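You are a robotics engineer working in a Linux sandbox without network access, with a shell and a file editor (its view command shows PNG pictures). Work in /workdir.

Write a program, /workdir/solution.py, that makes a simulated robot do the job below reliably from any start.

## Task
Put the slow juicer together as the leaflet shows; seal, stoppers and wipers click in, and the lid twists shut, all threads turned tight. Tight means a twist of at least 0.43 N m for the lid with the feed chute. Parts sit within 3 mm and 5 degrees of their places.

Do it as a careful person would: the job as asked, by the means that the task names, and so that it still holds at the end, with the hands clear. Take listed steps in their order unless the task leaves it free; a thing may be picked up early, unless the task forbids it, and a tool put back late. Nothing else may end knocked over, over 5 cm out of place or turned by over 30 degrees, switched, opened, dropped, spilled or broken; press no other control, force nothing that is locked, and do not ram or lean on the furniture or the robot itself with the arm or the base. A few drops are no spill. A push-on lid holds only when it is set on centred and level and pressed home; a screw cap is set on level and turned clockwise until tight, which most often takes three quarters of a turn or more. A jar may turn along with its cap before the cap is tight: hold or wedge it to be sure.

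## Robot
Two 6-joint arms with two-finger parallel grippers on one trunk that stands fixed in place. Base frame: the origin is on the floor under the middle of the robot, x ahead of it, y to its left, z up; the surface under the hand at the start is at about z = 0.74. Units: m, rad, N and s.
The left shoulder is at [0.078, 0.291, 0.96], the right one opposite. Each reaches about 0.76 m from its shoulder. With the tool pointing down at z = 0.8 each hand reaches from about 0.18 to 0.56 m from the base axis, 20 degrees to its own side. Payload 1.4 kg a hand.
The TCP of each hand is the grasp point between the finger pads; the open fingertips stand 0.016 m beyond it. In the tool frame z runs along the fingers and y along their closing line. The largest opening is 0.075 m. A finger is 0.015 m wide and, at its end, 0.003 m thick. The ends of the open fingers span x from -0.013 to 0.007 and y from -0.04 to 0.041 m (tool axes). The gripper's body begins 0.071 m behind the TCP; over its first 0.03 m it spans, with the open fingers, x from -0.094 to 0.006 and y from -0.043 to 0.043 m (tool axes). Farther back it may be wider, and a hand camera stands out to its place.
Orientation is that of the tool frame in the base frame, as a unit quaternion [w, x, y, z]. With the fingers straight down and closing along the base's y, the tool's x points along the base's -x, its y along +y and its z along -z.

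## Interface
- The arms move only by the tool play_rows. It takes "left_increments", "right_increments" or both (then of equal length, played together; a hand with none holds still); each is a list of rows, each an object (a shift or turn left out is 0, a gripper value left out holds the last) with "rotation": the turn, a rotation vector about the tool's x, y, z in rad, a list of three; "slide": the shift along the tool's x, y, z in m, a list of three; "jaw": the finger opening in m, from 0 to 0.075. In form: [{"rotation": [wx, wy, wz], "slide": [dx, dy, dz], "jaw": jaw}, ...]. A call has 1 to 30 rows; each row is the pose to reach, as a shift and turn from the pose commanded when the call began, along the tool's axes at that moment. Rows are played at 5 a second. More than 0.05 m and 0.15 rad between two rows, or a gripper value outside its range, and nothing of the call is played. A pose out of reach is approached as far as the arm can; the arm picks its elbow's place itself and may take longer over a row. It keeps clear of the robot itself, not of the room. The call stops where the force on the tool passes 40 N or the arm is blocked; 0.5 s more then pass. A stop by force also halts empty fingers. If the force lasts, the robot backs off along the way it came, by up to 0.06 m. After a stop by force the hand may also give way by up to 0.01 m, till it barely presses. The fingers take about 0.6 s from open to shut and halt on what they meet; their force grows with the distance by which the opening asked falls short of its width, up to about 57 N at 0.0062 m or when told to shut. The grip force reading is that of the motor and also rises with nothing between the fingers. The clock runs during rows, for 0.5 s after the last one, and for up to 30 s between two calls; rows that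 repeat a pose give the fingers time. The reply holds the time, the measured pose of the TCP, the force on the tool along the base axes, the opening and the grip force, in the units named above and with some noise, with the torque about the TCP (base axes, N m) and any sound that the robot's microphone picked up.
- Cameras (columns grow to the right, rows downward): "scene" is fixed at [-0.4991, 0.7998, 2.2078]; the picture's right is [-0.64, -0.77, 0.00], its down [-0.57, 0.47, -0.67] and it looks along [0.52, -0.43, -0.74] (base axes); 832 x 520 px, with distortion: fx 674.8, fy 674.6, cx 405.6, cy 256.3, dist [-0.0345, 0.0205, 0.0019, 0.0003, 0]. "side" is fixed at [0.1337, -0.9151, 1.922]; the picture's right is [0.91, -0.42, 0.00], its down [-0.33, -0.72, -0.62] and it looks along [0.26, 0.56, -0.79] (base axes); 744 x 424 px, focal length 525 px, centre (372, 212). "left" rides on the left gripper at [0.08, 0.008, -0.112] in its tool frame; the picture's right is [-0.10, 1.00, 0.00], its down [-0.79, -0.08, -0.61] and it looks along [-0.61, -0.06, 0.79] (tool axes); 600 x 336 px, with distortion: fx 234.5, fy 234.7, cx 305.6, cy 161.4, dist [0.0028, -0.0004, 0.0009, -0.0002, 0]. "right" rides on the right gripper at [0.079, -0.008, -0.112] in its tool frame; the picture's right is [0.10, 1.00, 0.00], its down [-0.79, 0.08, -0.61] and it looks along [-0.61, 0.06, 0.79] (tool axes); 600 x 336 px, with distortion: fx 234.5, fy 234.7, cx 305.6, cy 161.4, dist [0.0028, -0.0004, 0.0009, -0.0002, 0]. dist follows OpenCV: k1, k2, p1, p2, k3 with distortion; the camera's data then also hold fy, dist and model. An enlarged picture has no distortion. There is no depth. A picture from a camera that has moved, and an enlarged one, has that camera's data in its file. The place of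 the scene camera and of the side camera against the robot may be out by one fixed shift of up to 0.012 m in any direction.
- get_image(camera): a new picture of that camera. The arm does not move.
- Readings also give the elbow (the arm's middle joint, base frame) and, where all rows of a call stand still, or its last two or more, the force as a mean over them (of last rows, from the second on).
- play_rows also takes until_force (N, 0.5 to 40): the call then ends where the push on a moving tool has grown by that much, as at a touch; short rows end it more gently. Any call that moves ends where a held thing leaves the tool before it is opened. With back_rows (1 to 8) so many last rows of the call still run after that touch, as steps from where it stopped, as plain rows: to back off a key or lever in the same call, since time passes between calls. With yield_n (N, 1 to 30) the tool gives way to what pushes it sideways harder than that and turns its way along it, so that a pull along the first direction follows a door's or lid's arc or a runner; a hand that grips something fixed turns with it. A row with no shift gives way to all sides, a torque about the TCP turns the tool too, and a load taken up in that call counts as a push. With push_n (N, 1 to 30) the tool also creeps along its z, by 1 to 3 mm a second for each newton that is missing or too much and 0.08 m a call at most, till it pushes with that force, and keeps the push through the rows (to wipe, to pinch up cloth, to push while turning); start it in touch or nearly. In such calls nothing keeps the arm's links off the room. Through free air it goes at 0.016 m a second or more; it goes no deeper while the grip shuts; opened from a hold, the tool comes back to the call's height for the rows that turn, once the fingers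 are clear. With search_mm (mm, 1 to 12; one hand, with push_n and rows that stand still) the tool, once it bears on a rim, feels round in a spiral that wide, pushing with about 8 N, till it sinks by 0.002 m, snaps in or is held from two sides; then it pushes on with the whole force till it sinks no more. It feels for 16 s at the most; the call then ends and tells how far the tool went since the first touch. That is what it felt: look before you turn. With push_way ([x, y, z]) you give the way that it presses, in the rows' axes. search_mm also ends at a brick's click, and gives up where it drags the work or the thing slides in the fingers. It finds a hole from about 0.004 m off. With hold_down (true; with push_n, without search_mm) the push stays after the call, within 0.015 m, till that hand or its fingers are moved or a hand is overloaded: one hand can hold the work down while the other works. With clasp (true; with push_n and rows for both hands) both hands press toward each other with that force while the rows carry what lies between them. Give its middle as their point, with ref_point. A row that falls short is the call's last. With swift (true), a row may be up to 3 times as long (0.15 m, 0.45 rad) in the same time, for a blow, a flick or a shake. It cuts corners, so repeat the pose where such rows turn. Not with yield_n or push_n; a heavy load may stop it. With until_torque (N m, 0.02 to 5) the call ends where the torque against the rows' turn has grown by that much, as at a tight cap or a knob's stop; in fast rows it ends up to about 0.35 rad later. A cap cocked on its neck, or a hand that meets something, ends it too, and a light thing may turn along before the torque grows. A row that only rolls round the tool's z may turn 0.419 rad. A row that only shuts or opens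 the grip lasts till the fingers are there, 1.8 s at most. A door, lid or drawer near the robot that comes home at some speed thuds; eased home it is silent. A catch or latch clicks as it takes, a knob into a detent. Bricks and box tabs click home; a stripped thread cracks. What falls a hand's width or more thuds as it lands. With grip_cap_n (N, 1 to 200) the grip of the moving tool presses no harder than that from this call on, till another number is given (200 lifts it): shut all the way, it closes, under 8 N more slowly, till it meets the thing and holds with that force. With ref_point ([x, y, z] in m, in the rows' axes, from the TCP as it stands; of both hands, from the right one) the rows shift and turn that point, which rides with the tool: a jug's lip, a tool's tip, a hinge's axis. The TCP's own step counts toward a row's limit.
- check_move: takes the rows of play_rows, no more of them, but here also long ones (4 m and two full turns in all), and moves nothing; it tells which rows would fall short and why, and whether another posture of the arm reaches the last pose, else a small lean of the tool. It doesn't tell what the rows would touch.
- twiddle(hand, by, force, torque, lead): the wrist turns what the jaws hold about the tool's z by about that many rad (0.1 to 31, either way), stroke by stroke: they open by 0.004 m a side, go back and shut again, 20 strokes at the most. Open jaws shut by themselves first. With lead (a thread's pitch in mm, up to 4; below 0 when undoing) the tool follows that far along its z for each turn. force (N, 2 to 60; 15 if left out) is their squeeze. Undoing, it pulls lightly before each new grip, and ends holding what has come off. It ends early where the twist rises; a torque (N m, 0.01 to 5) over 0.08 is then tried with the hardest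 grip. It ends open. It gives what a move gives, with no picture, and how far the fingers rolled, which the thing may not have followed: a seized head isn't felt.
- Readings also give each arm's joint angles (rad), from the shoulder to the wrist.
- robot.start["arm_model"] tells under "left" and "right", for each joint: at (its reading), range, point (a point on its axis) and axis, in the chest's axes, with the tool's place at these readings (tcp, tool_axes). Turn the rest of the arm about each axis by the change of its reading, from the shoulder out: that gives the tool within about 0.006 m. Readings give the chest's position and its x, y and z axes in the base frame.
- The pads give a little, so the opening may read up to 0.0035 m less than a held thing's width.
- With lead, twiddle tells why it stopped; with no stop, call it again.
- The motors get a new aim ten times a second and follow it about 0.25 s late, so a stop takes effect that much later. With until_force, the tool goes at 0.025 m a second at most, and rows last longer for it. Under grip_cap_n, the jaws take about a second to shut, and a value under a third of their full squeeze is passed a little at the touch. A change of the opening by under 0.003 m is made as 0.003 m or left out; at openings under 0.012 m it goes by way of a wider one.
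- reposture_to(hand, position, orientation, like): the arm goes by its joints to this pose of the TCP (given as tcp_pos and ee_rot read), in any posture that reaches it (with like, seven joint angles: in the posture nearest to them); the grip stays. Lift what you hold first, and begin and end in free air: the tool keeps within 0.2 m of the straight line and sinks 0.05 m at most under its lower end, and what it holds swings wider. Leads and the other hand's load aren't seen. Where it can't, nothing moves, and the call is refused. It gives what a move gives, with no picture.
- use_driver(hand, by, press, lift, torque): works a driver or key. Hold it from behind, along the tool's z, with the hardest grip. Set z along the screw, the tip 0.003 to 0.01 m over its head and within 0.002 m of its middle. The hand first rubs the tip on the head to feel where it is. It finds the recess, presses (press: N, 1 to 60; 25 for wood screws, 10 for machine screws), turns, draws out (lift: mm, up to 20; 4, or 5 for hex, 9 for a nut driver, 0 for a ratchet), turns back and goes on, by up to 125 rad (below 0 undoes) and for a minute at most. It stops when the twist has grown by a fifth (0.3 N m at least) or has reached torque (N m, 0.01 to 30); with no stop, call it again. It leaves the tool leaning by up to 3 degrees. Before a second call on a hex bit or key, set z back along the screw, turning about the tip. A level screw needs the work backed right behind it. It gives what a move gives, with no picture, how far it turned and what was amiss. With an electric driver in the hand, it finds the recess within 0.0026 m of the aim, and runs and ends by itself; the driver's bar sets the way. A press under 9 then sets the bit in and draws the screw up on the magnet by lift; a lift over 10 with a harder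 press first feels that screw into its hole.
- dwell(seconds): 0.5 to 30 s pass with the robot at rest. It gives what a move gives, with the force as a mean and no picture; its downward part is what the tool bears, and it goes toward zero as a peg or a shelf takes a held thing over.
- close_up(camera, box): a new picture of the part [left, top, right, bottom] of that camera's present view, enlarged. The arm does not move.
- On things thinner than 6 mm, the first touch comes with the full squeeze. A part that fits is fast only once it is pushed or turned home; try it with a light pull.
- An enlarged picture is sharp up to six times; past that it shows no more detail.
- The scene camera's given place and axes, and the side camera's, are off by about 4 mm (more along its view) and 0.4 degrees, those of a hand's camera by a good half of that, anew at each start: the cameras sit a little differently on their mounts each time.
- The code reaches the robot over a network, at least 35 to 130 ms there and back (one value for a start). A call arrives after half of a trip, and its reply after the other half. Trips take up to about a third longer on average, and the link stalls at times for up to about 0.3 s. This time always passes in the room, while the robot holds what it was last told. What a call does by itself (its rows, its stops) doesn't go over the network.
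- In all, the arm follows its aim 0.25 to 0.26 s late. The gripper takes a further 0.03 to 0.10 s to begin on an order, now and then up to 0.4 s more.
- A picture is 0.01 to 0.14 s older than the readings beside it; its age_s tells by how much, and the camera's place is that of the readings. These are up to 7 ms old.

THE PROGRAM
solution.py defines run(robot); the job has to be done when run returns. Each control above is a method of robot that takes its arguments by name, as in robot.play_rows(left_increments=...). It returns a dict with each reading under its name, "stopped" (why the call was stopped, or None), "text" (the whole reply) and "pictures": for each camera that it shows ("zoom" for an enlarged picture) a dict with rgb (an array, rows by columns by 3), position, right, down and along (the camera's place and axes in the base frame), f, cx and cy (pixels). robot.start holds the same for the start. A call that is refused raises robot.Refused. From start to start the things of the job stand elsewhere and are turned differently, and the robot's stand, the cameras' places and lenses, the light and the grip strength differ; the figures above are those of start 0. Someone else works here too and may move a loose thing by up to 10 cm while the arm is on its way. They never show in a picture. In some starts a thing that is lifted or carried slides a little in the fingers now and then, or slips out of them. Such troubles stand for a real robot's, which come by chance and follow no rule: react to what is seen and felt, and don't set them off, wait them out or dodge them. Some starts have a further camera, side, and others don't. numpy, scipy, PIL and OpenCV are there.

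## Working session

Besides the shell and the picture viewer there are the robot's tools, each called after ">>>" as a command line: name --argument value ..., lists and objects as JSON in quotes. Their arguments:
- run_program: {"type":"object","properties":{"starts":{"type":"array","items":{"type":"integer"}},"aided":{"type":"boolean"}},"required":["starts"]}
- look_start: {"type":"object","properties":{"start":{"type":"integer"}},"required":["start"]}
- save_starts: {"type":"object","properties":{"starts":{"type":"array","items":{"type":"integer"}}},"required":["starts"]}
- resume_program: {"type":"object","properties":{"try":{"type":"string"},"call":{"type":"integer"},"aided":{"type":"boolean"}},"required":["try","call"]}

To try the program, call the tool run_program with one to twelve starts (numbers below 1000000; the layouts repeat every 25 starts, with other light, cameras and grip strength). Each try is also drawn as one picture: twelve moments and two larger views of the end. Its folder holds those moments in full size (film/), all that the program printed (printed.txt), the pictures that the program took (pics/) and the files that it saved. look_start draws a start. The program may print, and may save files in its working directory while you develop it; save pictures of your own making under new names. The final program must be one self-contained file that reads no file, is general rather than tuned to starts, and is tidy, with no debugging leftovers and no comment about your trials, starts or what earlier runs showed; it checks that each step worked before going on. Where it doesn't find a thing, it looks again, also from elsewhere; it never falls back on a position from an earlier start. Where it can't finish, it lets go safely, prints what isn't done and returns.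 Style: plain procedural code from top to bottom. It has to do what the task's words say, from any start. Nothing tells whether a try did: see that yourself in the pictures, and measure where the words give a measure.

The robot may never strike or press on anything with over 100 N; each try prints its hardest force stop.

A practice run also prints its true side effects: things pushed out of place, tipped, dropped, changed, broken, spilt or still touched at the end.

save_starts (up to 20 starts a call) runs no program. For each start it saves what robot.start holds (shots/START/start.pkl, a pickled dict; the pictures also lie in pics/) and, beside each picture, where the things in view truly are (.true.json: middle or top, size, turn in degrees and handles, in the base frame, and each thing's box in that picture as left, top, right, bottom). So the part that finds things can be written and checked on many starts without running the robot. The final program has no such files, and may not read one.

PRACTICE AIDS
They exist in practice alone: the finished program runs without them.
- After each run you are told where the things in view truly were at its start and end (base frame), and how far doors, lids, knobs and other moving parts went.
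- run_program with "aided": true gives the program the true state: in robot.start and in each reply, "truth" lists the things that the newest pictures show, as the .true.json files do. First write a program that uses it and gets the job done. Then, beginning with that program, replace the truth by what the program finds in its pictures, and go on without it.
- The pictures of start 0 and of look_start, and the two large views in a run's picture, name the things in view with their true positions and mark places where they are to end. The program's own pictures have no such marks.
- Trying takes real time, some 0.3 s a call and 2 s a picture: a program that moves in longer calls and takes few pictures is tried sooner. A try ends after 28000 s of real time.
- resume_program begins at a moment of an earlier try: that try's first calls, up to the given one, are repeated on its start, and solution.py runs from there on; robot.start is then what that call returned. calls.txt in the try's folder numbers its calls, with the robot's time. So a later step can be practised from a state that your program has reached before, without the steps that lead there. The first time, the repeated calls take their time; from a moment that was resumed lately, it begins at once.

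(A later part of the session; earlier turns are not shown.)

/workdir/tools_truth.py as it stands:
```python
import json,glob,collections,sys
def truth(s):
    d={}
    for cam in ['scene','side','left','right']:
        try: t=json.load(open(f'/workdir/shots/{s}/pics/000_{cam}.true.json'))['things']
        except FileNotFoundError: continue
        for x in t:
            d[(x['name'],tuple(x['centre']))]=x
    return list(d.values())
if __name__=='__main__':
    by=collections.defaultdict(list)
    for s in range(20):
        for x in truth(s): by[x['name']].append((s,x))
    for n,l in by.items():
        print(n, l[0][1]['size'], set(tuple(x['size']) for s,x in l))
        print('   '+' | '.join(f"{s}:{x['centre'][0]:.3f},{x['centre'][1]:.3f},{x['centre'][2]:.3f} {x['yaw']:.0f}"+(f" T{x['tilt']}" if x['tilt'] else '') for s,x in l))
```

```bash
cd /workdir && cat src/50_look* src/55_find* src/60_hold* src/65_base*
```

```text
# ---------------------------------------------------------------- looking

PLAIN = {}    # camera -> its unenlarged picture's size, focal length and centre
MOUNT = {}    # hand -> its camera's place as the robot gives it


def begin(robot):
    """Set up what is known of the robot and its cameras."""
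    LINE.update(robot=robot, reply=robot.start)
    for hand in HANDS:
        arm, read = hand + ' arm', read_pose(robot.start, hand)
        PARENT.update({hand: arm, hand + ' camera': hand})
        PLACE[hand], TRIM[hand], LOAD[hand] = np.eye(4), np.zeros(6), 0.0
        track(hand, joints(hand, read))
        causes = np.diag([0.4 * DEG] * 3 + [2.2 * DEG] * 3 + [3.5 * MM] * 3 + [0.7 * DEG] * 2)
        causes[6, 1:4] = 4.6 * MM / DEG * np.diag(causes)[1:4]
        DOUBT[np.ix_(SLOT[arm], SLOT[arm])] = causes @ causes.T
        MOUNT[hand] = PLACE[hand + ' camera'] = inverse(read) @ camera_pose(robot.start['pictures'][hand])
        loosen(hand + ' camera', 2.3, 0.22)
    for hand in HANDS:
        renew_aim(hand)
    for name, picture in robot.start['pictures'].items():
        camera = name + ' camera' * (name in HANDS)
        if name not in HANDS:
            assume(camera, camera_pose(picture), 9, 0.45)
        PLAIN[camera] = dict(blank_shot(picture, camera), name=name)


def fixed_cameras():
    return [camera for camera in PLAIN if camera not in PARENT]


def enlarge(camera, box):
    picture = LINE['robot'].close_up(camera=PLAIN[camera]['name'], box=[float(edge) for edge in box])['pictures']['zoom']
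    if camera in PARENT:
        hand = PARENT[camera]
        track(hand, joints(hand, camera_pose(picture) @ inverse(MOUNT[hand])))
    return make_shot(picture, camera)


def shoot(camera, points, margin):
    """An enlarged picture of some points and a margin round them, if the camera has them in view."""
    plain = PLAIN[camera]
    pixels, depth = project(plain, points)
    inside = (depth > 0.03) & (np.abs(pixels - plain['size'] / 2) < plain['size'] / 2).all(1)
    if inside.mean() < 0.3:
        return None
    pad = margin * plain['f'] / np.median(depth[inside])
    low, high = pixels[inside].min(0) - pad, pixels[inside].max(0) + pad
    size = plain['size'] * np.clip(((high - low) / plain['size']).max(), 1 / 6, 1)
    corner = np.clip((low + high - size) / 2, 0, plain['size'] - size)
    return enlarge(camera, [*corner, *(corner + size)])


def unsure(name, base=None):
    """The largest standard deviation of a thing's place, as seen from another."""
    return np.sqrt(np.linalg.eigvalsh(doubt_of(name, base, np.eye(3)))[-1])


def shoot_at(camera, name, points=None):
    points = apply(where(name), PARTS[name]['skin']) if points is None else points
    return shoot(camera, points, 5 * MM + 2.5 * unsure(name, camera))


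def squashed(name):
    return name == 'sieve' and PARENT.get(name) in HANDS


def measure(views, least=0.3):
    """Fit the views, leave out those that don't bear their part out, and take over the rest.

    Gives the best support of each part, and None for a part that no picture could show.
    """
    seen = dict.fromkeys(name for _, name in views)
    views = [(shot, name) for shot, name in views
             if shot and not squashed(name) and len(edge_points(shot, name)[0]) >= 12]
    while views:
        result = fit(views)
        good = result['support'] >= min(least, result['support'].max() + (result['support'].max() < least))
        for (_, name), support, kept in zip(views, result['support'], good):
            if not kept or good.all():
                seen[name] = max(seen[name] or 0, support)
        if good.all():
            accept(*result['equations'])
            break
        views = list(itertools.compress(views, good))
    return seen


def look(names, cameras, points=None):
    """Measure parts: each in pictures of its own, or all in pictures of the given points."""
    views = []
    for camera in cameras:
        shot = None if points is None else shoot_at(camera, names[0], points)
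        views += [(shoot_at(camera, name) if points is None else shot, name) for name in names]
    return measure(views)


def see_fingers(hand):
    """Find how the camera sits on the hand from a picture of the open fingers."""
    camera = hand + ' camera'
    measure([(shoot(camera, apply(where(hand), OPEN_HAND['creases'][:, :3]), 8 * MM), hand)])


def view_poses(hand, target, distances):
    """Poses of a hand that put the target in its camera's view above the fingers, and the directions to the camera."""
    mount = PLACE[hand + ' camera']
    axes = np.meshgrid(np.arange(0, 360, 15), np.arange(-10, 61, 14), (-25, 0, 25), (16, 28), distances)
    azimuth, tilt, aside, up, distance = (axis.ravel() for axis in axes)
    rotations = Rotation.from_euler('yz', np.c_[-tilt, azimuth], degrees=True).as_matrix() * [-1, 1, -1]
    rays = unit(np.c_[-np.tan(up * DEG), np.tan(aside * DEG), np.ones(len(up))])
    tools = np.tile(np.eye(4), (len(up), 1, 1))
    tools[:, :3, :3] = rotations
    tools[:, :3, 3] = target - np.einsum('nij,nj->ni', rotations, mount[:3, 3] + rays * distance[:, None])
    return tools, -np.einsum('nij,nj->ni', rotations, rays)


def aim_camera(hand, points, unlike=None, busy=(), distances=(0.26, 0.32), skip=()):
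    """Bring a hand's camera to a free place from which it sees the points, best across a given direction.

    Busy are readings that the other arm is about to have; skip are parts that don't count as hiding.
    """
    mount, worker = PLACE[hand + ' camera'], other(hand)
    tools, ways = view_poses(hand, points.mean(0), distances)
    q, lenses = angles_for(hand, tools), (tools @ mount)[:, :3, 3]
    costs = effort(hand, tools[:, None]) + 0.15 * norm(q - ANGLES[hand]) + 3 * (ways[:, 2] - 0.7) ** 2
    costs += 20 * np.maximum(0.15 - lenses[:, 0], 0) + 10 * np.maximum(0.05 - SIDE[hand] * tools[:, 1, 3], 0)
    if unlike is not None:
        costs += 2 * (ways @ unlike) ** 2
    things, busy = obstacles(), [*busy, WANT[worker]]
    screens = [(part, inverse(m)) for part, m in obstacles(skip) + whole_arm(worker, busy[0])]
    offers = []
    for k in np.argsort(costs)[:300]:
        if np.isinf(costs[k]) or len(offers) > 5 and costs[k] > sorted(offers)[5][0]:
            break
        if apart(hand, [q[k]], busy) > 0.055 and clearance([tools[k]], WIDEST, things) >= FAR:
            hidden = np.max([hides(part, apply(back, points), apply(back, lenses[k])) * (1 - 0.4 * part['clear'])
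                             for part, back in screens], 0)
            offers.append((costs[k] + 4 * hidden.mean(), k))
    for _, k in sorted(offers)[:6]:
        if travel(hand, tools[k], needed=False):
            return True
    return False

# ---------------------------------------------------------------- finding the parts

def rest_tilts(name):
    """The tilts at which a part can rest on a level top."""
    points = PARTS[name]['skin']
    side = np.c_[norm(points[:, :2]), points[:, 2] - points[:, 2].mean()]
    profile = np.vstack([side, side * [-1, 1]])
    hull = ConvexHull(profile)
    tilts = [np.arctan2(nr, -nz) for (nr, nz, _), ends in zip(hull.equations, hull.simplices)
             if nr > -1e-6 and np.prod(profile[ends] @ [nz, -nr]) < -MM ** 2]
    return sorted(np.abs(tilts))


def resting(name, rotation, point, floor):
    """The pose in which a part, so turned, rests on a floor with its middle over a point."""
    place = point - rotation @ pivot(name)
    return pose(rotation, [*place[:2], floor - (PARTS[name]['skin'] @ rotation[2]).min()])


def best_guess(name, guesses, shots):
    """Try poses of a part, each with its doubt, on some pictures; keep the one that suits best and give its support."""
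    results = []
    for m, shift, angle in guesses:
        assume(name, m, shift, angle)
        views = [(shot, name) for shot in shots if len(edge_points(shot, name)[0]) >= 12]
        if views:
            result = fit(views)
            results.append((result['support'].mean(), len(results), result['where'][name]))
    support, _, m = max(results, default=(0, 0, guesses[0][0]))
    assume(name, m, 1.5, 3)
    return support

# ---------------------------------------------------------------- taking hold

SPARE = 5 * MM
SQUEEZE = {'seal': 6, 'juice stopper': 15, 'pulp stopper': 15}
WEIGHTS = {"drum": 2.5, "lid": 1.5, "cup": 1.0, "beaker": 1.0, "auger": 1.0}


def eyes(hand):
    return [hand + ' camera']


def near(name, point, radius):
    points = apply(where(name), PARTS[name]['skin'])
    return points[norm(points - point) < radius]


def off_target(hand, goal, point=None):
    """How far a point that rides with the hand is from where it would be with the hand at goal."""
    point = where(hand)[:3, 3] if point is None else point
    return apply(goal @ inverse(where(hand)), point) - point


def backed_off(tool, height):
    return shifted(tool, height * way_out(tool))


def reach_for(name, grips, opening):
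    """Bring fingers round a part; grips give each hand's pose in the part's frame."""
    def goals(height):
        return {hand: backed_off(where(name) @ grip, height) for hand, grip in grips.items()}

    def inspect():
        return measure([(shoot_at(hand + ' camera', name, near(name, m[:3, 3], 0.125)), name)
                        for hand, m in goals(0).items()])[name] or 0

    def miss(height):
        return max(norm(off_target(hand, m)) for hand, m in goals(height).items())

    before = middle(name)
    for hand, m in goals(0.05).items():
        travel(hand, shifted(m, 0.3 * (len(grips) - 1) * (m[:3, 3] - before) * [1, 1, 0]))
    set_jaws(dict.fromkeys(grips, opening))
    if inspect() < 0.3 or norm(middle(name) - before) > 0.015:
        raise Setback(f'the {name} is not where it was')
    for _ in range(3):
        settle(goals(0.026))
        inspect()
        print('above',miss(0.026)/MM)
        if miss(0.026) < 2 * MM:
            break
    for _ in range(3):
        settle(goals(0), 0.007)
        print('at',miss(0)/MM)
        if miss(0) < 1.5 * MM:
            break


def withdraw(hands, height=0.045):
    follow({hand: straight(hand, backed_off(tool_at(hand, WANT[hand]), height), 0.009) for hand in hands}, tremble=0.7)


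def missing(support):
    return support is not None and support < 0.25


def pick(hand, name, kind, k):
    """Take a part up, and see how it sits in the fingers."""
    width = GRIPS[name]['width'][kind]
    reach_for(name, {hand: GRIPS[name]['tool'][kind, k]}, width + 2 * SPARE)
    set_jaws({hand: 0.0}, grip_cap_n=SQUEEZE.get(name, 200))
    print('width', width / MM, OPENING[hand] / MM, LINE['reply'][hand + '_gripper_force'])
    if not max(width - 6 * MM, 0.5 * MM) < OPENING[hand] < width + 3 * MM:
        raise Setback(f'the fingers did not get hold of the {name}')
    attach(name, hand)
    loosen(name, (0.8, 2, 0.8), 2.5, where(hand))
    LOAD[hand] = WEIGHTS.get(name, 0.3)
    loosen(hand, 0.3 * LOAD[hand], 0.1 * LOAD[hand])
    glide({hand: shifted(tool_at(hand, WANT[hand]), 0.045 * Z)}, 0.008, tremble=0.5)
    if missing(look([name], eyes(hand))[name]):
        raise Setback(f'the {name} did not come up with the hand')


def let_go(hand, spare=3 * MM):
    """Open the fingers a little, and leave the part."""
    name = held_by(hand)
    attach(name, None)
    LOAD[hand] = 0.0
    follow({hand: [WANT[hand]] * 4}, jaws={hand: OPENING[hand] + 2 * spare})
    withdraw([hand])

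# ---------------------------------------------------------------- step 1: the base

BASE_LIFT = 0.016


def base_course():
    """Poses of the base, clear of the parts, from where it stands to the front of the gap between the mats."""
    wiper = min(middle('wiper 1'), middle('wiper 2'), key=lambda p: p[1])
    ideal = np.array([max(wiper[0] + 0.016, 0.3), (wiper[1] + middle('brush')[1]) / 2 + 0.03, -np.pi / 2])
    step = np.array([0.01, 0.01, 10 * DEG])
    cells = np.moveaxis(np.mgrid[-2:36, -16:17, -27:28], 0, -1) * step
    edge = [(0.155, y) for y in np.arange(-0.4, 0.4, 0.01)]
    for part, m in obstacles(['base']):
        points = apply(m, part['skin'])[:, :2]
        edge += list(thin_out(points[ConvexHull(points).vertices], 0.008))
    gaps = np.zeros(cells.shape[:3])
    for k in range(cells.shape[2]):
        local = (np.array(edge) - (ideal + cells[:, :, k])[..., None, :2]) @ turn((ideal + cells[0, 0, k])[2] * Z)[:2, :2]
        gaps[:, :, k] = norm(np.maximum(np.abs(local) - PARTS['base']['box'][1][:2], 0)).min(-1)
    m = where('base')
    start = np.r_[m[:2, 3] - ideal[:2], wrap(heading(m[:3, 0]) - ideal[2])]
    toll = 1 + (0.02 / np.maximum(gaps, MM)) ** 2 + (np.maximum(cells[..., 0] + ideal[0] - 0.42, 0) / 0.07) ** 2
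    on_mat = np.maximum(np.abs(cells[..., 1]) - (wiper[1] - middle('brush')[1] - 0.48) / 2, 0)
    cost = np.abs(cells) @ [20, 10, 5] + 30 * on_mat + 100 * np.maximum(0.025 - gaps, 0) + 100 * (gaps < 5 * MM)
    moves = np.array([move for move in itertools.product((-1, 0, 1), repeat=3) if any(move)])
    choice = np.full(cost.shape, -1)
    for _ in range(60):
        padded = np.pad(cost, 1, constant_values=np.inf)
        for k, (a, b, c) in enumerate(moves + 1):
            offer = padded[a:, b:, c:][tuple(map(slice, cost.shape))] + toll * norm(moves[k] * [0.01, 0.01, 0.02])
            choice[offer < cost] = k
            cost = np.minimum(cost, offer)
    cell = np.array(np.unravel_index(np.argmin(norm((cells - start) / step)), cost.shape))
    course = [start, start]
    while choice[tuple(cell)] >= 0:
        cell = cell + moves[choice[tuple(cell)]]
        course.append(cells[tuple(cell)])
    course = np.array(course + [cells[tuple(cell)]] * 2) + ideal
    return np.array([standing([x, y, TABLE], yaw) for x, y, yaw in (course[:-1] + course[1:]) / 2])


def base_grips(course):
    """Grips on opposite points of the rim that follow the course farthest, and how many of its poses that is."""
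    grips, things, half = GRIPS['base'], obstacles(), len(HEADINGS) // 2
    tools = dict(zip(HANDS, (grips['tool'], np.roll(grips['tool'], -half, 1))))
    costs = {hand: np.maximum.accumulate(effort(hand, along(course @ tools[hand][:, :, None], Z, [0, 0.06])), -1)
             + 1.5 * grips['tilt'][:, None, None] ** 2 for hand in HANDS}
    left, right = (np.array([apply(m, HAND_BALLS[:, :3]) for m in tools[hand][:, 0]]) for hand in HANDS)
    gaps = (norm(left[:, None, :, None] - right[:, None]) - HAND_BALLS[:, 3:] - HAND_BALLS[:, 3]).min((2, 3))
    crowding = np.where(gaps > 0.03, 90 * np.maximum(0.045 - gaps, 0), np.inf)[:, :, None, None]
    progress = 0.7 * np.arange(len(course)) + 4 * (np.arange(len(course)) >= len(course) - 2)
    total = costs['left'][:, None] + costs['right'] + crowding - progress
    for _ in range(300):
        i, j, k, last = np.unravel_index(np.argmin(total), total.shape)
        if np.isinf(total[i, j, k, last]):
            break
        chosen = {'left': tools['left'][i, k], 'right': tools['right'][j, k]}
        if clearance([where('base') @ chosen['left']], 0.015, things) < 0.5 * MM:
            total[i, :, k] = np.inf
        elif clearance([where('base') @ chosen['right']], 0.015, things) < 0.5 * MM:
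            total[:, j, k] = np.inf
        elif allowed({hand: [aim_for(hand, angles_for(hand, m @ shifted(grip, -0.1 * grip[:3, 3] * [1, 1, 0])), -load)
                             for m in course[[0, last // 2, last]] for load in (0, 15)] for hand, grip in chosen.items()}):
            print('grips',gaps[i,j],grips['tilt'][[i,j]]/DEG)
            return chosen, last + 1
        else:
            total[max(i - 4, 0):i + 5, max(j - 4, 0):j + 5, k, max(last - 2, 0):] = np.inf
    raise Setback('the two hands find no hold on the base')


def carry_base(course):
    """Lift the base a little with both hands, lead it along the course, and set it down."""
    grips = {hand: inverse(where('base')) @ where(hand) for hand in HANDS}

    def lead(poses, height, **options):
        ways = {hand: list(angles_for(hand, pose(None, height * Z) @ np.array(poses) @ grips[hand])) for hand in HANDS}
        if not follow(ways, **options):
            raise Setback('the hands were stopped with the base')

    def heights(m):
        return np.array([(where(hand) - m @ grips[hand])[2, 3] for hand in HANDS])

    def bear(m):
        for _ in range(6):
            lead([m], BASE_LIFT, calm=True)
            short = BASE_LIFT - heights(m)
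            print('bear',short/MM,LOAD)
            if np.abs(short).max() < 4 * MM:
                return
            for hand, lack in zip(HANDS, short):
                LOAD[hand] = min(LOAD[hand] + 250 * lack, 22)

    start = where('base')
    course = [shifted(m, (start[2, 3] - TABLE) * Z) for m in course]
    for hand in HANDS:
        LOAD[hand] = 12.5
    bear(start)
    fine = [between(a, b, share) for a, b in zip([start] + course, course) for share in (0.5, 1)]
    for first in range(0, len(fine), 12):
        lead(fine[first:first + 12], BASE_LIFT, tremble=0.7)
        print('carry',heights(fine[first:first + 12][-1])/MM,[off_target(h,shifted(fine[first:first + 12][-1],BASE_LIFT*Z)@grips[h])/MM for h in HANDS])
    lead([shifted(course[-1], height * Z) for height in np.linspace(BASE_LIFT, -0.008, 8)], 0, tremble=0.7)
    for share in (0.5, 0):
        for hand in HANDS:
            LOAD[hand] *= share
        lead(course[-1:], 0)
    put('base', between(*(where(hand) @ inverse(grips[hand]) for hand in HANDS), 0.5))
    loosen('base', (3, 3, 2), (1, 1, 2))


def place_base():
    set_jaws(dict.fromkeys(HANDS, 0.015))
    for _ in range(6):
        course = base_course()
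        if len(course) < 6:
            return
        grips, count = base_grips(course)
        print('stroke',count,len(course),course[count-1][:2,3],heading(course[count-1][:3,0])/DEG)
        reach_for('base', grips, 0.015)
        set_jaws(dict.fromkeys(HANDS, 0.0), grip_cap_n=200)
        carry_base(course[:count])
        set_jaws(dict.fromkeys(HANDS, 0.015))
        withdraw(HANDS)
        look(['base'], fixed_cameras() + eyes('left') + eyes('right'))
```

```bash
cd /workdir && cat src/70_seat* src/75_press* dev/harness.py dev/m4.py dev/mock.py
```

```text
# ---------------------------------------------------------------- setting a part in its place

def choose_grip(name):
    """The best way to bring a part straight to its seat: cost, hand, kind of grip, and its two headings."""
    offers = []
    for hand in HANDS:
        pair = best_pair(name, station(hand, name, where(name), 0.045, SPARE), seat_station(hand, name),
                         SYMMETRY.get(name, 10), min(offers)[0] if offers else np.inf)
        offers += [(pair[0], hand, *pair[1:])] if pair else []
    return min(offers, default=None)


def on_seat(name):
    return inverse(seat_of(name)) @ where(name)


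def height_of(name):
    """How far the highest point of a part's foot is above its seat."""
    points = PARTS[name]['skin']
    return apply(on_seat(name), points[points[:, 2] < 0.5 * MM])[:, 2].max()


def over_seat(name, yaw, height, aside=0.0):
    """The pose of the hand that holds a part at some height above its seat."""
    return shifted(seat_of(name) @ standing(height * Z, yaw), aside) @ inverse(PLACE[name])


def watch(hand, name, tools):
    """Bring a hand's camera to where it sees a seat from another side than the working hand at these poses."""
    worker = other(hand)
    top, gate, _ = way_in(name)
    points = apply(seat_of(name), np.vstack([thin_out(PARTS[name]['skin'], 0.015) + height * Z for height in (gate, top)]))
    ray = unit(apply(tools[0], PLACE[worker + ' camera'][:3, 3]) - points.mean(0))
    if not aim_camera(hand, points, ray, [angles_for(worker, tool) for tool in tools]):
        go_home(hand)


def look_in(name, cameras):
    """Measure a part together with what it goes on."""
    parent = SEATS[name][0]
    mouth = apply(seat_of(name), way_in(name)[1] * Z)
    points = np.vstack([apply(where(name), PARTS[name]['skin']), near(parent, mouth, 0.04), mouth])
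    return look([name, parent], cameras, points)[name]


def peck(hand, name, yaw, start, end, aside):
    """Come down from one height to another with a light push, shaking so that an edge can slip in."""
    count = int((start - end) / (4 * MM)) + 2
    heights = np.r_[start, start, np.linspace(start, end, count), [end] * 5]
    way = angles_for(hand, np.array([over_seat(name, yaw, height, aside) for height in heights]))
    if not follow({hand: list(way)}, tremble=0.7, down=[0] * (count + 2) + [0.7, 1.4, 2]):
        raise Setback(f'the {name} met something')
    print('  peck', (aside / MM)[:2], 'h', round(height_of(name) / MM, 1), 'off', on_seat(name)[:2, 3] / MM, 'rot', turn_of(on_seat(name) @ standing(None, -yaw)) / DEG)
    return height_of(name)


def insert(hand, name, yaw):
    top, gate, low = way_in(name)
    cameras = eyes(hand) + eyes(other(hand))
    travel(hand, over_seat(name, yaw, top + 0.012))
    loosen(name, 0.5, 1)
    if missing(look_in(name, cameras + fixed_cameras())):
        raise Setback(f'the {name} has left the hand')
    for k in range(30):
        if k % 5 == 0:
            for _ in range(2):
                settle({hand: over_seat(name, yaw, gate + 3 * MM)})
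                loosen(name, 0.15, 0.3)
                look_in(name, cameras)
                print('  gate h', round(height_of(name) / MM, 1), 'off', on_seat(name)[:2, 3] / MM, 'rot', turn_of(on_seat(name) @ standing(None, -yaw)) / DEG, 'sd', unsure(name, SEATS[name][0]) / MM)
                if norm(on_seat(name)[:2, 3]) < 1.2 * MM:
                    break
        aside = 0.35 * MM * np.sqrt(max(k - 1, 0)) * flat(2.4 * k)
        height = peck(hand, name, yaw, gate + 3 * MM, gate - MM, aside)
        if low + 1.5 * MM <= height < gate - 2 * MM:
            height = peck(hand, name, yaw, height, low, aside)
            gate = min(gate, height + MM)
        if height < low + 1.5 * MM:
            return
    raise Setback(f'the {name} does not go in')


def fit_part(name):
    _, hand, kind, i, j = choose_grip(name)
    yaw = (HEADINGS[j] - HEADINGS[i]) * DEG
    tools = GRIPS[name]['tool'][kind]
    print('PART', name, hand, 'tilt', GRIPS[name]['tilt'][kind] / DEG, 'cost', _)
    top, gate, low = way_in(name)
    watch(other(hand), name, [shifted(seat_of(name), height * Z) @ tools[j] for height in (gate, low, top + 0.03)]
          + [where(name) @ tools[i]])
    pick(hand, name, kind, i)
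    insert(hand, name, yaw)
    let_go(hand)
    put(name, shifted(where(name), -max(on_seat(name)[2, 3], 0) * Z * (name in ('frame', 'strainer', 'sieve'))))
    attach(name, SEATS[name][0])
    loosen(name, 1, 1.5)
    look_in(name, eyes(hand) + eyes(other(hand)))
    print('SET', name, on_seat(name)[:3, 3] / MM, turn_of(on_seat(name) @ standing(None, -yaw)) / DEG)
    go_home(hand)

# ---------------------------------------------------------------- clicking parts home

HARDEST = 30


def choose_touch(name, hands):
    """The best way to press on a part with the fingertips: cost, hand, and its pose in the part's frame."""
    touches, things = TOUCHES[name], obstacles([name])
    tools = where(name) @ touches['tool']
    offers = []
    for hand in hands:
        costs = effort(hand, along(tools, Z, [-0.005, 0.04])) + 4 * (touches['tilt'][:, None] - 5 * DEG) ** 2
        costs = np.where(touches['valid'], costs + 0.1 * angles_for(hand, tools)[..., 5] ** 2, np.inf)
        offers += [(cost, hand, index) for index, cost in np.ndenumerate(costs) if cost < np.inf]
    for cost, hand, index in sorted(offers):
        home = shifted(tools[index], -on_seat(name)[2, 3] * Z)
        if (slack(aim_for(hand, angles_for(hand, home), HARDEST)) > 0.03
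                and clearance(along(home, Z, [0, 0.02]), touches['width'][0], things).min() > MM):
            return hand, touches['tool'][index]
    raise Setback(f'no hand can press on the {name}')


def press(jobs):
    """Press parts home with the fingertips; jobs give each hand's part and its pose in that part's frame."""
    def goals(height):
        return {hand: shifted(where(name) @ touch, height * Z) for hand, (name, touch) in jobs.items()}

    def push(low, high, rest):
        forces = np.r_[np.linspace(low, high, int(abs(high - low) / 2.5) + 2), [high] * rest]
        if not follow({hand: [q] * len(forces) for hand, q in spots.items()}, down=forces):
            raise Setback('the press was stopped')
        print('  push', high, {h: (off_target(h, m) / MM, LINE['reply'][h + '_ft_force']) for h, m in goals(0).items()})

    set_jaws({hand: TOUCHES[name]['width'][0] for hand, (name, _) in jobs.items()}, grip_cap_n=200)
    for hand, goal in goals(0.03).items():
        travel(hand, goal)
    for _ in range(4):
        settle(goals(5 * MM))
        for hand, (name, _) in jobs.items():
            look_in(name, eyes(hand) + eyes(other(hand)) * (len(jobs) == 1))
        if max(norm(off_target(hand, m)[:2]) for hand, m in goals(0).items()) < 1.8 * MM:
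            break
    glide(goals(0), 0.002, tremble=0.7)
    spots = {hand: WANT[hand] for hand in jobs}
    push(0, 3, 1)
    last = 3
    for force in (10, 15, 20, 25, HARDEST):
        push(last, force, 2)
        last = force
    push(last, 3, 1)
    withdraw(list(jobs), 0.03)
    for hand, (name, _) in jobs.items():
        loosen(name, (0.7, 0.7, 3), 1.5)
        look_in(name, eyes('left') + eyes('right'))
        print('PRESSED', name, on_seat(name)[:3, 3] / MM, turn_of(on_seat(name)) / DEG)
    for hand in jobs:
        go_home(hand)


def click(names):
    hands = [HANDS] if len(names) == 1 else [[hand] for hand in HANDS]
    names = sorted(names, key=lambda name: -middle(name)[1])
    jobs = {}
    for name, choice in zip(names, hands):
        hand, touch = choose_touch(name, choice)
        jobs[hand] = name, touch
    print('CLICK', {h: (n, (where(n) @ t)[:3, 2]) for h, (n, t) in jobs.items()})
    if len(jobs) == 1:
        watch(other(hand), name, [shifted(where(name) @ touch, height * Z) for height in (0, 0.04, -0.06)])
    press(jobs)

# ================= dev harness
import os,sys,time,json,pickle,re,glob,traceback,builtins
np.set_printoptions(precision=2, suppress=True, linewidth=220)
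cv2.setNumThreads(1)
sys.path.insert(0,'/workdir')
_s=open('/workdir/dev/env.py').read(); exec(_s[_s.index('NAMES='):])
from tools_truth import truth as _truth
_m=re.search(r'start(\d+)',os.getcwd()); START=int(_m.group(1)) if _m else 0
_log=open('log.txt','a',buffering=1); N={'call':0,'ov':0,'t':0}; _T0=time.time()
def print(*a): builtins.print(f"[{N['call']} {N['t']:.0f}]",*a,file=_log)
class Spy:
    def __init__(s,r): s.r=r; s.start=r.start; s.Refused=r.Refused
    def __getattr__(s,n):
        def f(**k):
            r=getattr(s.r,n)(**k); N['call']+=1; N['t']=r.get('t',N['t'])
            x=[(a,b) for a,b in r.items() if not a.startswith(('left_','right_','chest')) and a not in('t','text','truth','pictures','stopped') and 'joints allow' not in a]
            if n not in('close_up','check_move') and (r.get('stopped') or x): print('  !!',n,r.get('stopped'),str(x)[:300])
            if n=='check_move' and 'would' in r['text']: print('  check:',r['text'][:130])
            if 'truth' in r: N['truth']=r['truth']
            return r
        return f
_measure=measure
def measure(views,*a,**k):
    b={n:where(n) for _,n in views}; r=_measure(views,*a,**k); names=list(dict.fromkeys(n for _,n in views))
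    shots=list({id(s):s for s,_ in views if s}.values())
    if DRAW and shots:
        os.makedirs('views',exist_ok=True)
        pickle.dump(dict(where={n:where(n) for n in PLACE},support=r,shots=[dict(camera=s['camera'],f=s['f'],centre=s['centre'],size=s['size'],jpg=cv2.imencode('.jpg',s['rgb'][...,::-1],[1,97,cv2.IMWRITE_JPEG_SAMPLING_FACTOR,cv2.IMWRITE_JPEG_SAMPLING_FACTOR_444])[1],names=[n for x,n in views if x is s]) for s in shots],
            state={k:dict(globals()[k]) for k in('PLACE','PARENT','ANGLES','OPENING','OFFSETS')}),open(f"views/{N['ov']+1:03d}.pkl",'wb'))
        N['ov']+=1; os.makedirs('ov',exist_ok=True)
        ims=[draw(s,[n for x,n in views if x is s],size=400,label=f"{N['ov']} {s['camera']}") for s in shots[:4]]
        cv2.imwrite(f"ov/{N['ov']:03d}.jpg",np.hstack(ims))
    print(f"  ov{N['ov']}",','.join(s['camera'][:2] for s in shots),' '.join(f"{n}:{r[n]:.2f}"+(f"{((middle(n)-apply(b[n],pivot(n)))/MM).round(1)}" if len(names)<4 else '') for n in names if r[n] is not None))
    return r
DRAW=True
STATE=['PLACE','PARENT','OFFSETS','ANGLES','OPENING','AIM','WANT','TRIM','LOAD','ADRIFT','PLAIN','MOUNT']
def checkpoint(tag):
    call('dwell',seconds=0.5)
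    d={k:globals()[k] for k in STATE if k!='PLAIN'}; d['PLAIN']={c:{a:b for a,b in p.items() if a!='robot'} for c,p in PLAIN.items()}
    d['DOUBT']={(a,b):DOUBT[np.ix_(SLOT[a],SLOT[b])] for a in SLOT for b in SLOT}; d['N']={k:v for k,v in N.items() if k!='truth'}; d['tag']=tag; d['reply']={k:v for k,v in LINE['reply'].items() if k not in('pictures','truth')}
    os.makedirs('/workdir/ck',exist_ok=True); pickle.dump(d,open(f"/workdir/ck/{START}_{N['t']:.1f}_{os.path.basename(os.getcwd())[:3]}.pkl",'wb')); print('CHECKPOINT',tag,'call',N['call'])
def restore(robot):
    r=robot.start; fs=glob.glob(f'/workdir/ck/{START}_*.pkl'); fs=sorted(fs,key=lambda f:abs(float(f.split('_')[-2])-r['t']))[:8]; ds=[pickle.load(open(f,'rb')) for f in fs]
    d=min(ds,key=lambda d:sum(norm(np.subtract(d['reply'][h+'_tcp_pos'],r[h+'_tcp_pos'])) for h in HANDS)+0.002*abs(d['reply']['t']-r['t']))
    for k in STATE:
        if k in d: globals()[k].clear(); globals()[k].update(d[k])
    for (a,b),v in d['DOUBT'].items():
        if a in SLOT and b in SLOT: DOUBT[np.ix_(SLOT[a],SLOT[b])]=v
    for h in HANDS: LOAD.setdefault(h,0.0)
    N.update(d['N']); LINE.update(robot=robot,reply=r); print('RESTORED',d['tag'],d['reply']['t'],r['t'],[np.subtract(d['reply'][h+'_tcp_pos'],r[h+'_tcp_pos'])/MM for h in HANDS]); return d['tag']
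def truth_init():
    tr=_truth(START%25); T=truth_poses(tr); tilt={NAMES.get(t['name']):t['tilt'] for t in tr}
    f=f'/workdir/dev/al{START%25}.pkl'
    if os.path.exists(f):
        for n,m in pickle.load(open(f,'rb'))['place'].items():
            if n in PARTS and (n=='lid' or tilt.get(n)): T[n]=m
    for n,m in T.items(): assume(n,m,(4,4,3 if tilt.get(n) else 1),(6,6,3) if tilt.get(n) or n=='lid' else (0.7,0.7,3))
def tool_pose(hand,x,y,z,az,tilt): return pose(turn(SIDE[hand]*az*DEG*Z)@turn(-tilt*DEG*Y)@np.diag([-1.,1,-1]),[x,SIDE[hand]*y,z])
def dev_survey():
    for h in HANDS: see_fingers(h)
    names=[n for n in PARTS if n in PLACE]
    look(['base'],fixed_cameras())
    for k,p in enumerate([(0.27,0.36,0.98,0,-8),(0.47,0.40,0.97,10,14),(0.30,0.17,1.02,-35,10),(0.27,0.45,1.04,5,25)]):
        follow({h:in_steps(h,[WANT[h],joints(h,tool_pose(h,*p))]) for h in HANDS})
        for h in HANDS:
            shots=[enlarge(h+' camera',b) for b in([10,0,310,168],[290,0,590,168])]
            measure([(s,n) for n in names for s in shots])
    print('offsets',[OFFSETS[h]/np.r_[[DEG]*6,[MM]*3,DEG,DEG] for h in HANDS])
def guard(f):
    def run(robot):
        try: f(Spy(robot))
        except Exception: traceback.print_exc(file=_log); builtins.print('FAILED',traceback.format_exc().strip().split(chr(10))[-1][:150])
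        print('END real',round(time.time()-_T0),'cpu',round(time.process_time()))
    return run
def calib_views(names,count,dist=(0.2,0.26,0.32)):
    rng=np.random.default_rng(1)
    for h in HANDS:
        travel(other(h),tool_pose(other(h),0.3,0.45,1.0,20,10)); seen=[]
        for k in range(count):
            n=names[k%len(names)]; tools,ways=view_poses(h,middle(n)+0.02*Z*(n=='base'),dist); q=angles_for(h,tools)
            c=np.minimum(effort(h,tools[:,None]),np.inf)*0.1+0.03*norm(q-ANGLES[h])+rng.random(len(q))*0.1+((tools@PLACE[h+' camera'])[:,0,3]<0.13)*9
            if seen: c-=np.min([norm(ways-w) for w in seen],0)
            for i in np.argsort(c)[:200]:
                if clearance([tools[i]],WIDEST,obstacles()).min()>0.019 and travel(h,tools[i],False): break
            seen.append(ways[i]); call('dwell',seconds=0.5); loosen(h,0.5,0.15)
            look(names,eyes(h))
        go_home(h)
def dev_lying(name,hand):
    p=middle(name); p[2]=0.755; aim_camera(hand,p[None]+np.zeros((2,1)),distances=(0.2,),skip=[name]); shots=[shoot(c,p[None],0.03) for c in eyes(hand)+fixed_cameras()]
    t=rest_tilts(name)[1]; s=best_guess(name,[(resting(name,turn(a*DEG*Z)@turn(t*Y),p,0.742),4,12) for a in range(0,360,30)],shots[:1])
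    print('lying',s,where(name)[:3,2]); measure([(x,name) for x in shots])
def dev_reseat():
    if not N.get('v2') and 'drum' in PARENT:
        N['v2']=1; PLACE['base']=shifted(PLACE['base'],0.0015*Z); loosen('base',1,0.2)
        for n in SEATS:
            if n in PARENT: m=on_seat(n); assume(n,seat_of(n)@standing(0.0015*Z*('stopper' in n),heading(m[:3,0])),0.5,0.4)
ORDER=['brush','cup','beaker','sieve','drum','seal','C:seal','juice stopper','pulp stopper','C:juice stopper,pulp stopper','frame','wiper 1','C:wiper 1','wiper 2','C:wiper 2','strainer','auger','lid','funnel','pusher']
@guard
def run(robot):
    if robot.start['t']>0: tag=restore(robot); dev_reseat()
    else:
        begin(robot); truth_init(); dev_survey(); checkpoint('survey'); tag='survey'
    if tag=='juice stopper' and START==1: dev_lying('pulp stopper','left')
    if tag=='survey': place_base(); checkpoint('base'); tag='base'
    for name in ORDER[ORDER.index(tag)+1 if tag in ORDER else 0:]:
        click(name[2:].split(',')) if name[:2]=='C:' else fit_part(name)
        checkpoint(name)
        if name==UNTIL and not globals().get('MOCK'): break
UNTIL='C:wiper 2'
"""python3 dev/mock.py starts...: runs solution.py (dev build) against a perfect kinematic robot, no pictures."""
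import sys,os,pickle,time
os.environ['OMP_NUM_THREADS']=os.environ['OPENBLAS_NUM_THREADS']='1'
import numpy as np
for st in sys.argv[1:]:
    d=f'/tmp/mock/000_start{st}'; os.makedirs(d,exist_ok=True); os.chdir(d)
    if os.path.exists('log.txt'): os.remove('log.txt')
    G={'MOCK':True}; exec(compile(open('/workdir/solution.py').read(),'solution.py','exec'),G)
    class Rob:
        class Refused(Exception): pass
        def __init__(s):
            s.start=pickle.load(open(f'/workdir/shots/{st}/start.pkl','rb')); s.m={h:G['read_pose'](s.start,h) for h in G['HANDS']}; s.jaw=dict.fromkeys(s.m,0.075); s.t=0; s.calls=0
        def reply(s):
            r={'stopped':None,'t':s.t,'text':''}; s.calls+=1
            for h,m in s.m.items():
                q=G['joints'](h,m)
                if h in G['LOAD']:
                    for _ in range(3): q=G['joints'](h,m)-(G['aim_for'](h,q)-q-G['TRIM'][h])
                m=G['links'](h,getattr(s,'true',{}).get(h,q))[-1]
                r.update({h+'_tcp_pos':m[:3,3].tolist(),h+'_ee_rot':np.roll(G['Rotation'].from_matrix(m[:3,:3]).as_quat(),1).tolist(),h+'_opening':max(s.jaw[h],G.get('WIDTH',{}).get(h,0)-0.001),h+'_joint angles':[0]*7,h+'_ft_force':[0,0,0],h+'_moment':[0,0,0],h+'_gripper_force':0})
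            return r
        def play_rows(s,**k):
            for h in s.m:
                rows=k.get(h+'_increments')
                if not rows: continue
                assert len(rows)<=30; prev=np.eye(4)
                for row in rows:
                    m=G['pose'](G['turn'](row['rotation']),row['slide']); dp=np.linalg.norm(m[:3,3]-prev[:3,3]); da=np.linalg.norm(G['turn_of'](G['inverse'](prev)@m)); prev=m
                    assert dp<=0.05 and da<=0.15,(dp,da)
                    if G['slack'](G['joints'](h,s.m[h]@m))<0: G['print']('  !! LIMIT',h,np.degrees(G['joints'](h,s.m[h]@m)))
                    s.jaw[h]=row.get('jaw',s.jaw[h])
                s.m[h]=s.m[h]@m; n=len(rows)
            s.t+=0.2*n+0.6; return s.reply()
        def reposture_to(s,hand,position,orientation,like):
            s.m[hand]=G['pose'](G['Rotation'].from_quat(np.roll(orientation,-1)).as_matrix(),position); s.t+=1; return s.reply()
        def check_move(s,**k): s.calls+=1; return {'text':''}
        def dwell(s,seconds): s.t+=seconds; return s.reply()
    def enlarge(camera,box):
        p=G['PLAIN'][camera]; k=p['size'][0]/(box[2]-box[0]); return dict(camera=camera,f=p['f']*k,centre=(p['centre']-box[:2])*k,size=p['size'],robot=G['robot_in_view'](camera))
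    def measure(views,*a,**k):
        out=dict.fromkeys(n for _,n in views); txt=[]
        for sh,n in views:
            c=len(G['edge_points'](sh,n)[0]) if sh else 0
            if c>=12: out[n]=0.7
            txt.append(f"{sh['camera'][:2] if sh else '--'}:{n}:{c}")
        G['DOUBT'][:]*=0.2
        if len(txt)<14: G['print']('  look',' '.join(txt))
        return out
    G['WIDTH']={}; _pick=G['pick']; _lg=G['let_go']; _pk=G['peck']
    def pick(hand,name,kind,k): G['WIDTH'][hand]=G['GRIPS'][name]['width'][kind]; return _pick(hand,name,kind,k)
    def let_go(hand,*a):
        n=G['held_by'](hand); _lg(hand,*a); G['WIDTH'][hand]=0
        if np.linalg.norm(G['on_seat'](n)[:2,3])<0.015: m=G['on_seat'](n); G['put'](n,G['seat_of'](n)@G['standing'](None,G['heading'](m[:3,0])))
    def peck(hand,name,yaw,start,end,aside): _pk(hand,name,yaw,start,end,aside); G['follow']({hand:[G['WANT'][hand]]}); return end-0.002
    _play=G['follow']
    def follow(ways,*a,**k):
        r=_play(ways,*a,**k)
        if 'down' in k: G['LINE']['robot'].true={h:w[-1] for h,w in ways.items()}; G['call']('dwell',seconds=0); G['LINE']['robot'].true={}
        return r
    G.update(follow=follow,pick=pick,let_go=let_go,peck=peck)
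    G.update(enlarge=enlarge,measure=measure,checkpoint=lambda tag:G['print']('CHECKPOINT',tag))
    r=Rob(); t=time.time(); G['run'](r); print(st,'sim',round(r.t),'calls',r.calls,'cpu',round(time.time()-t),'limit',open('log.txt').read().count('LIMIT'))
```

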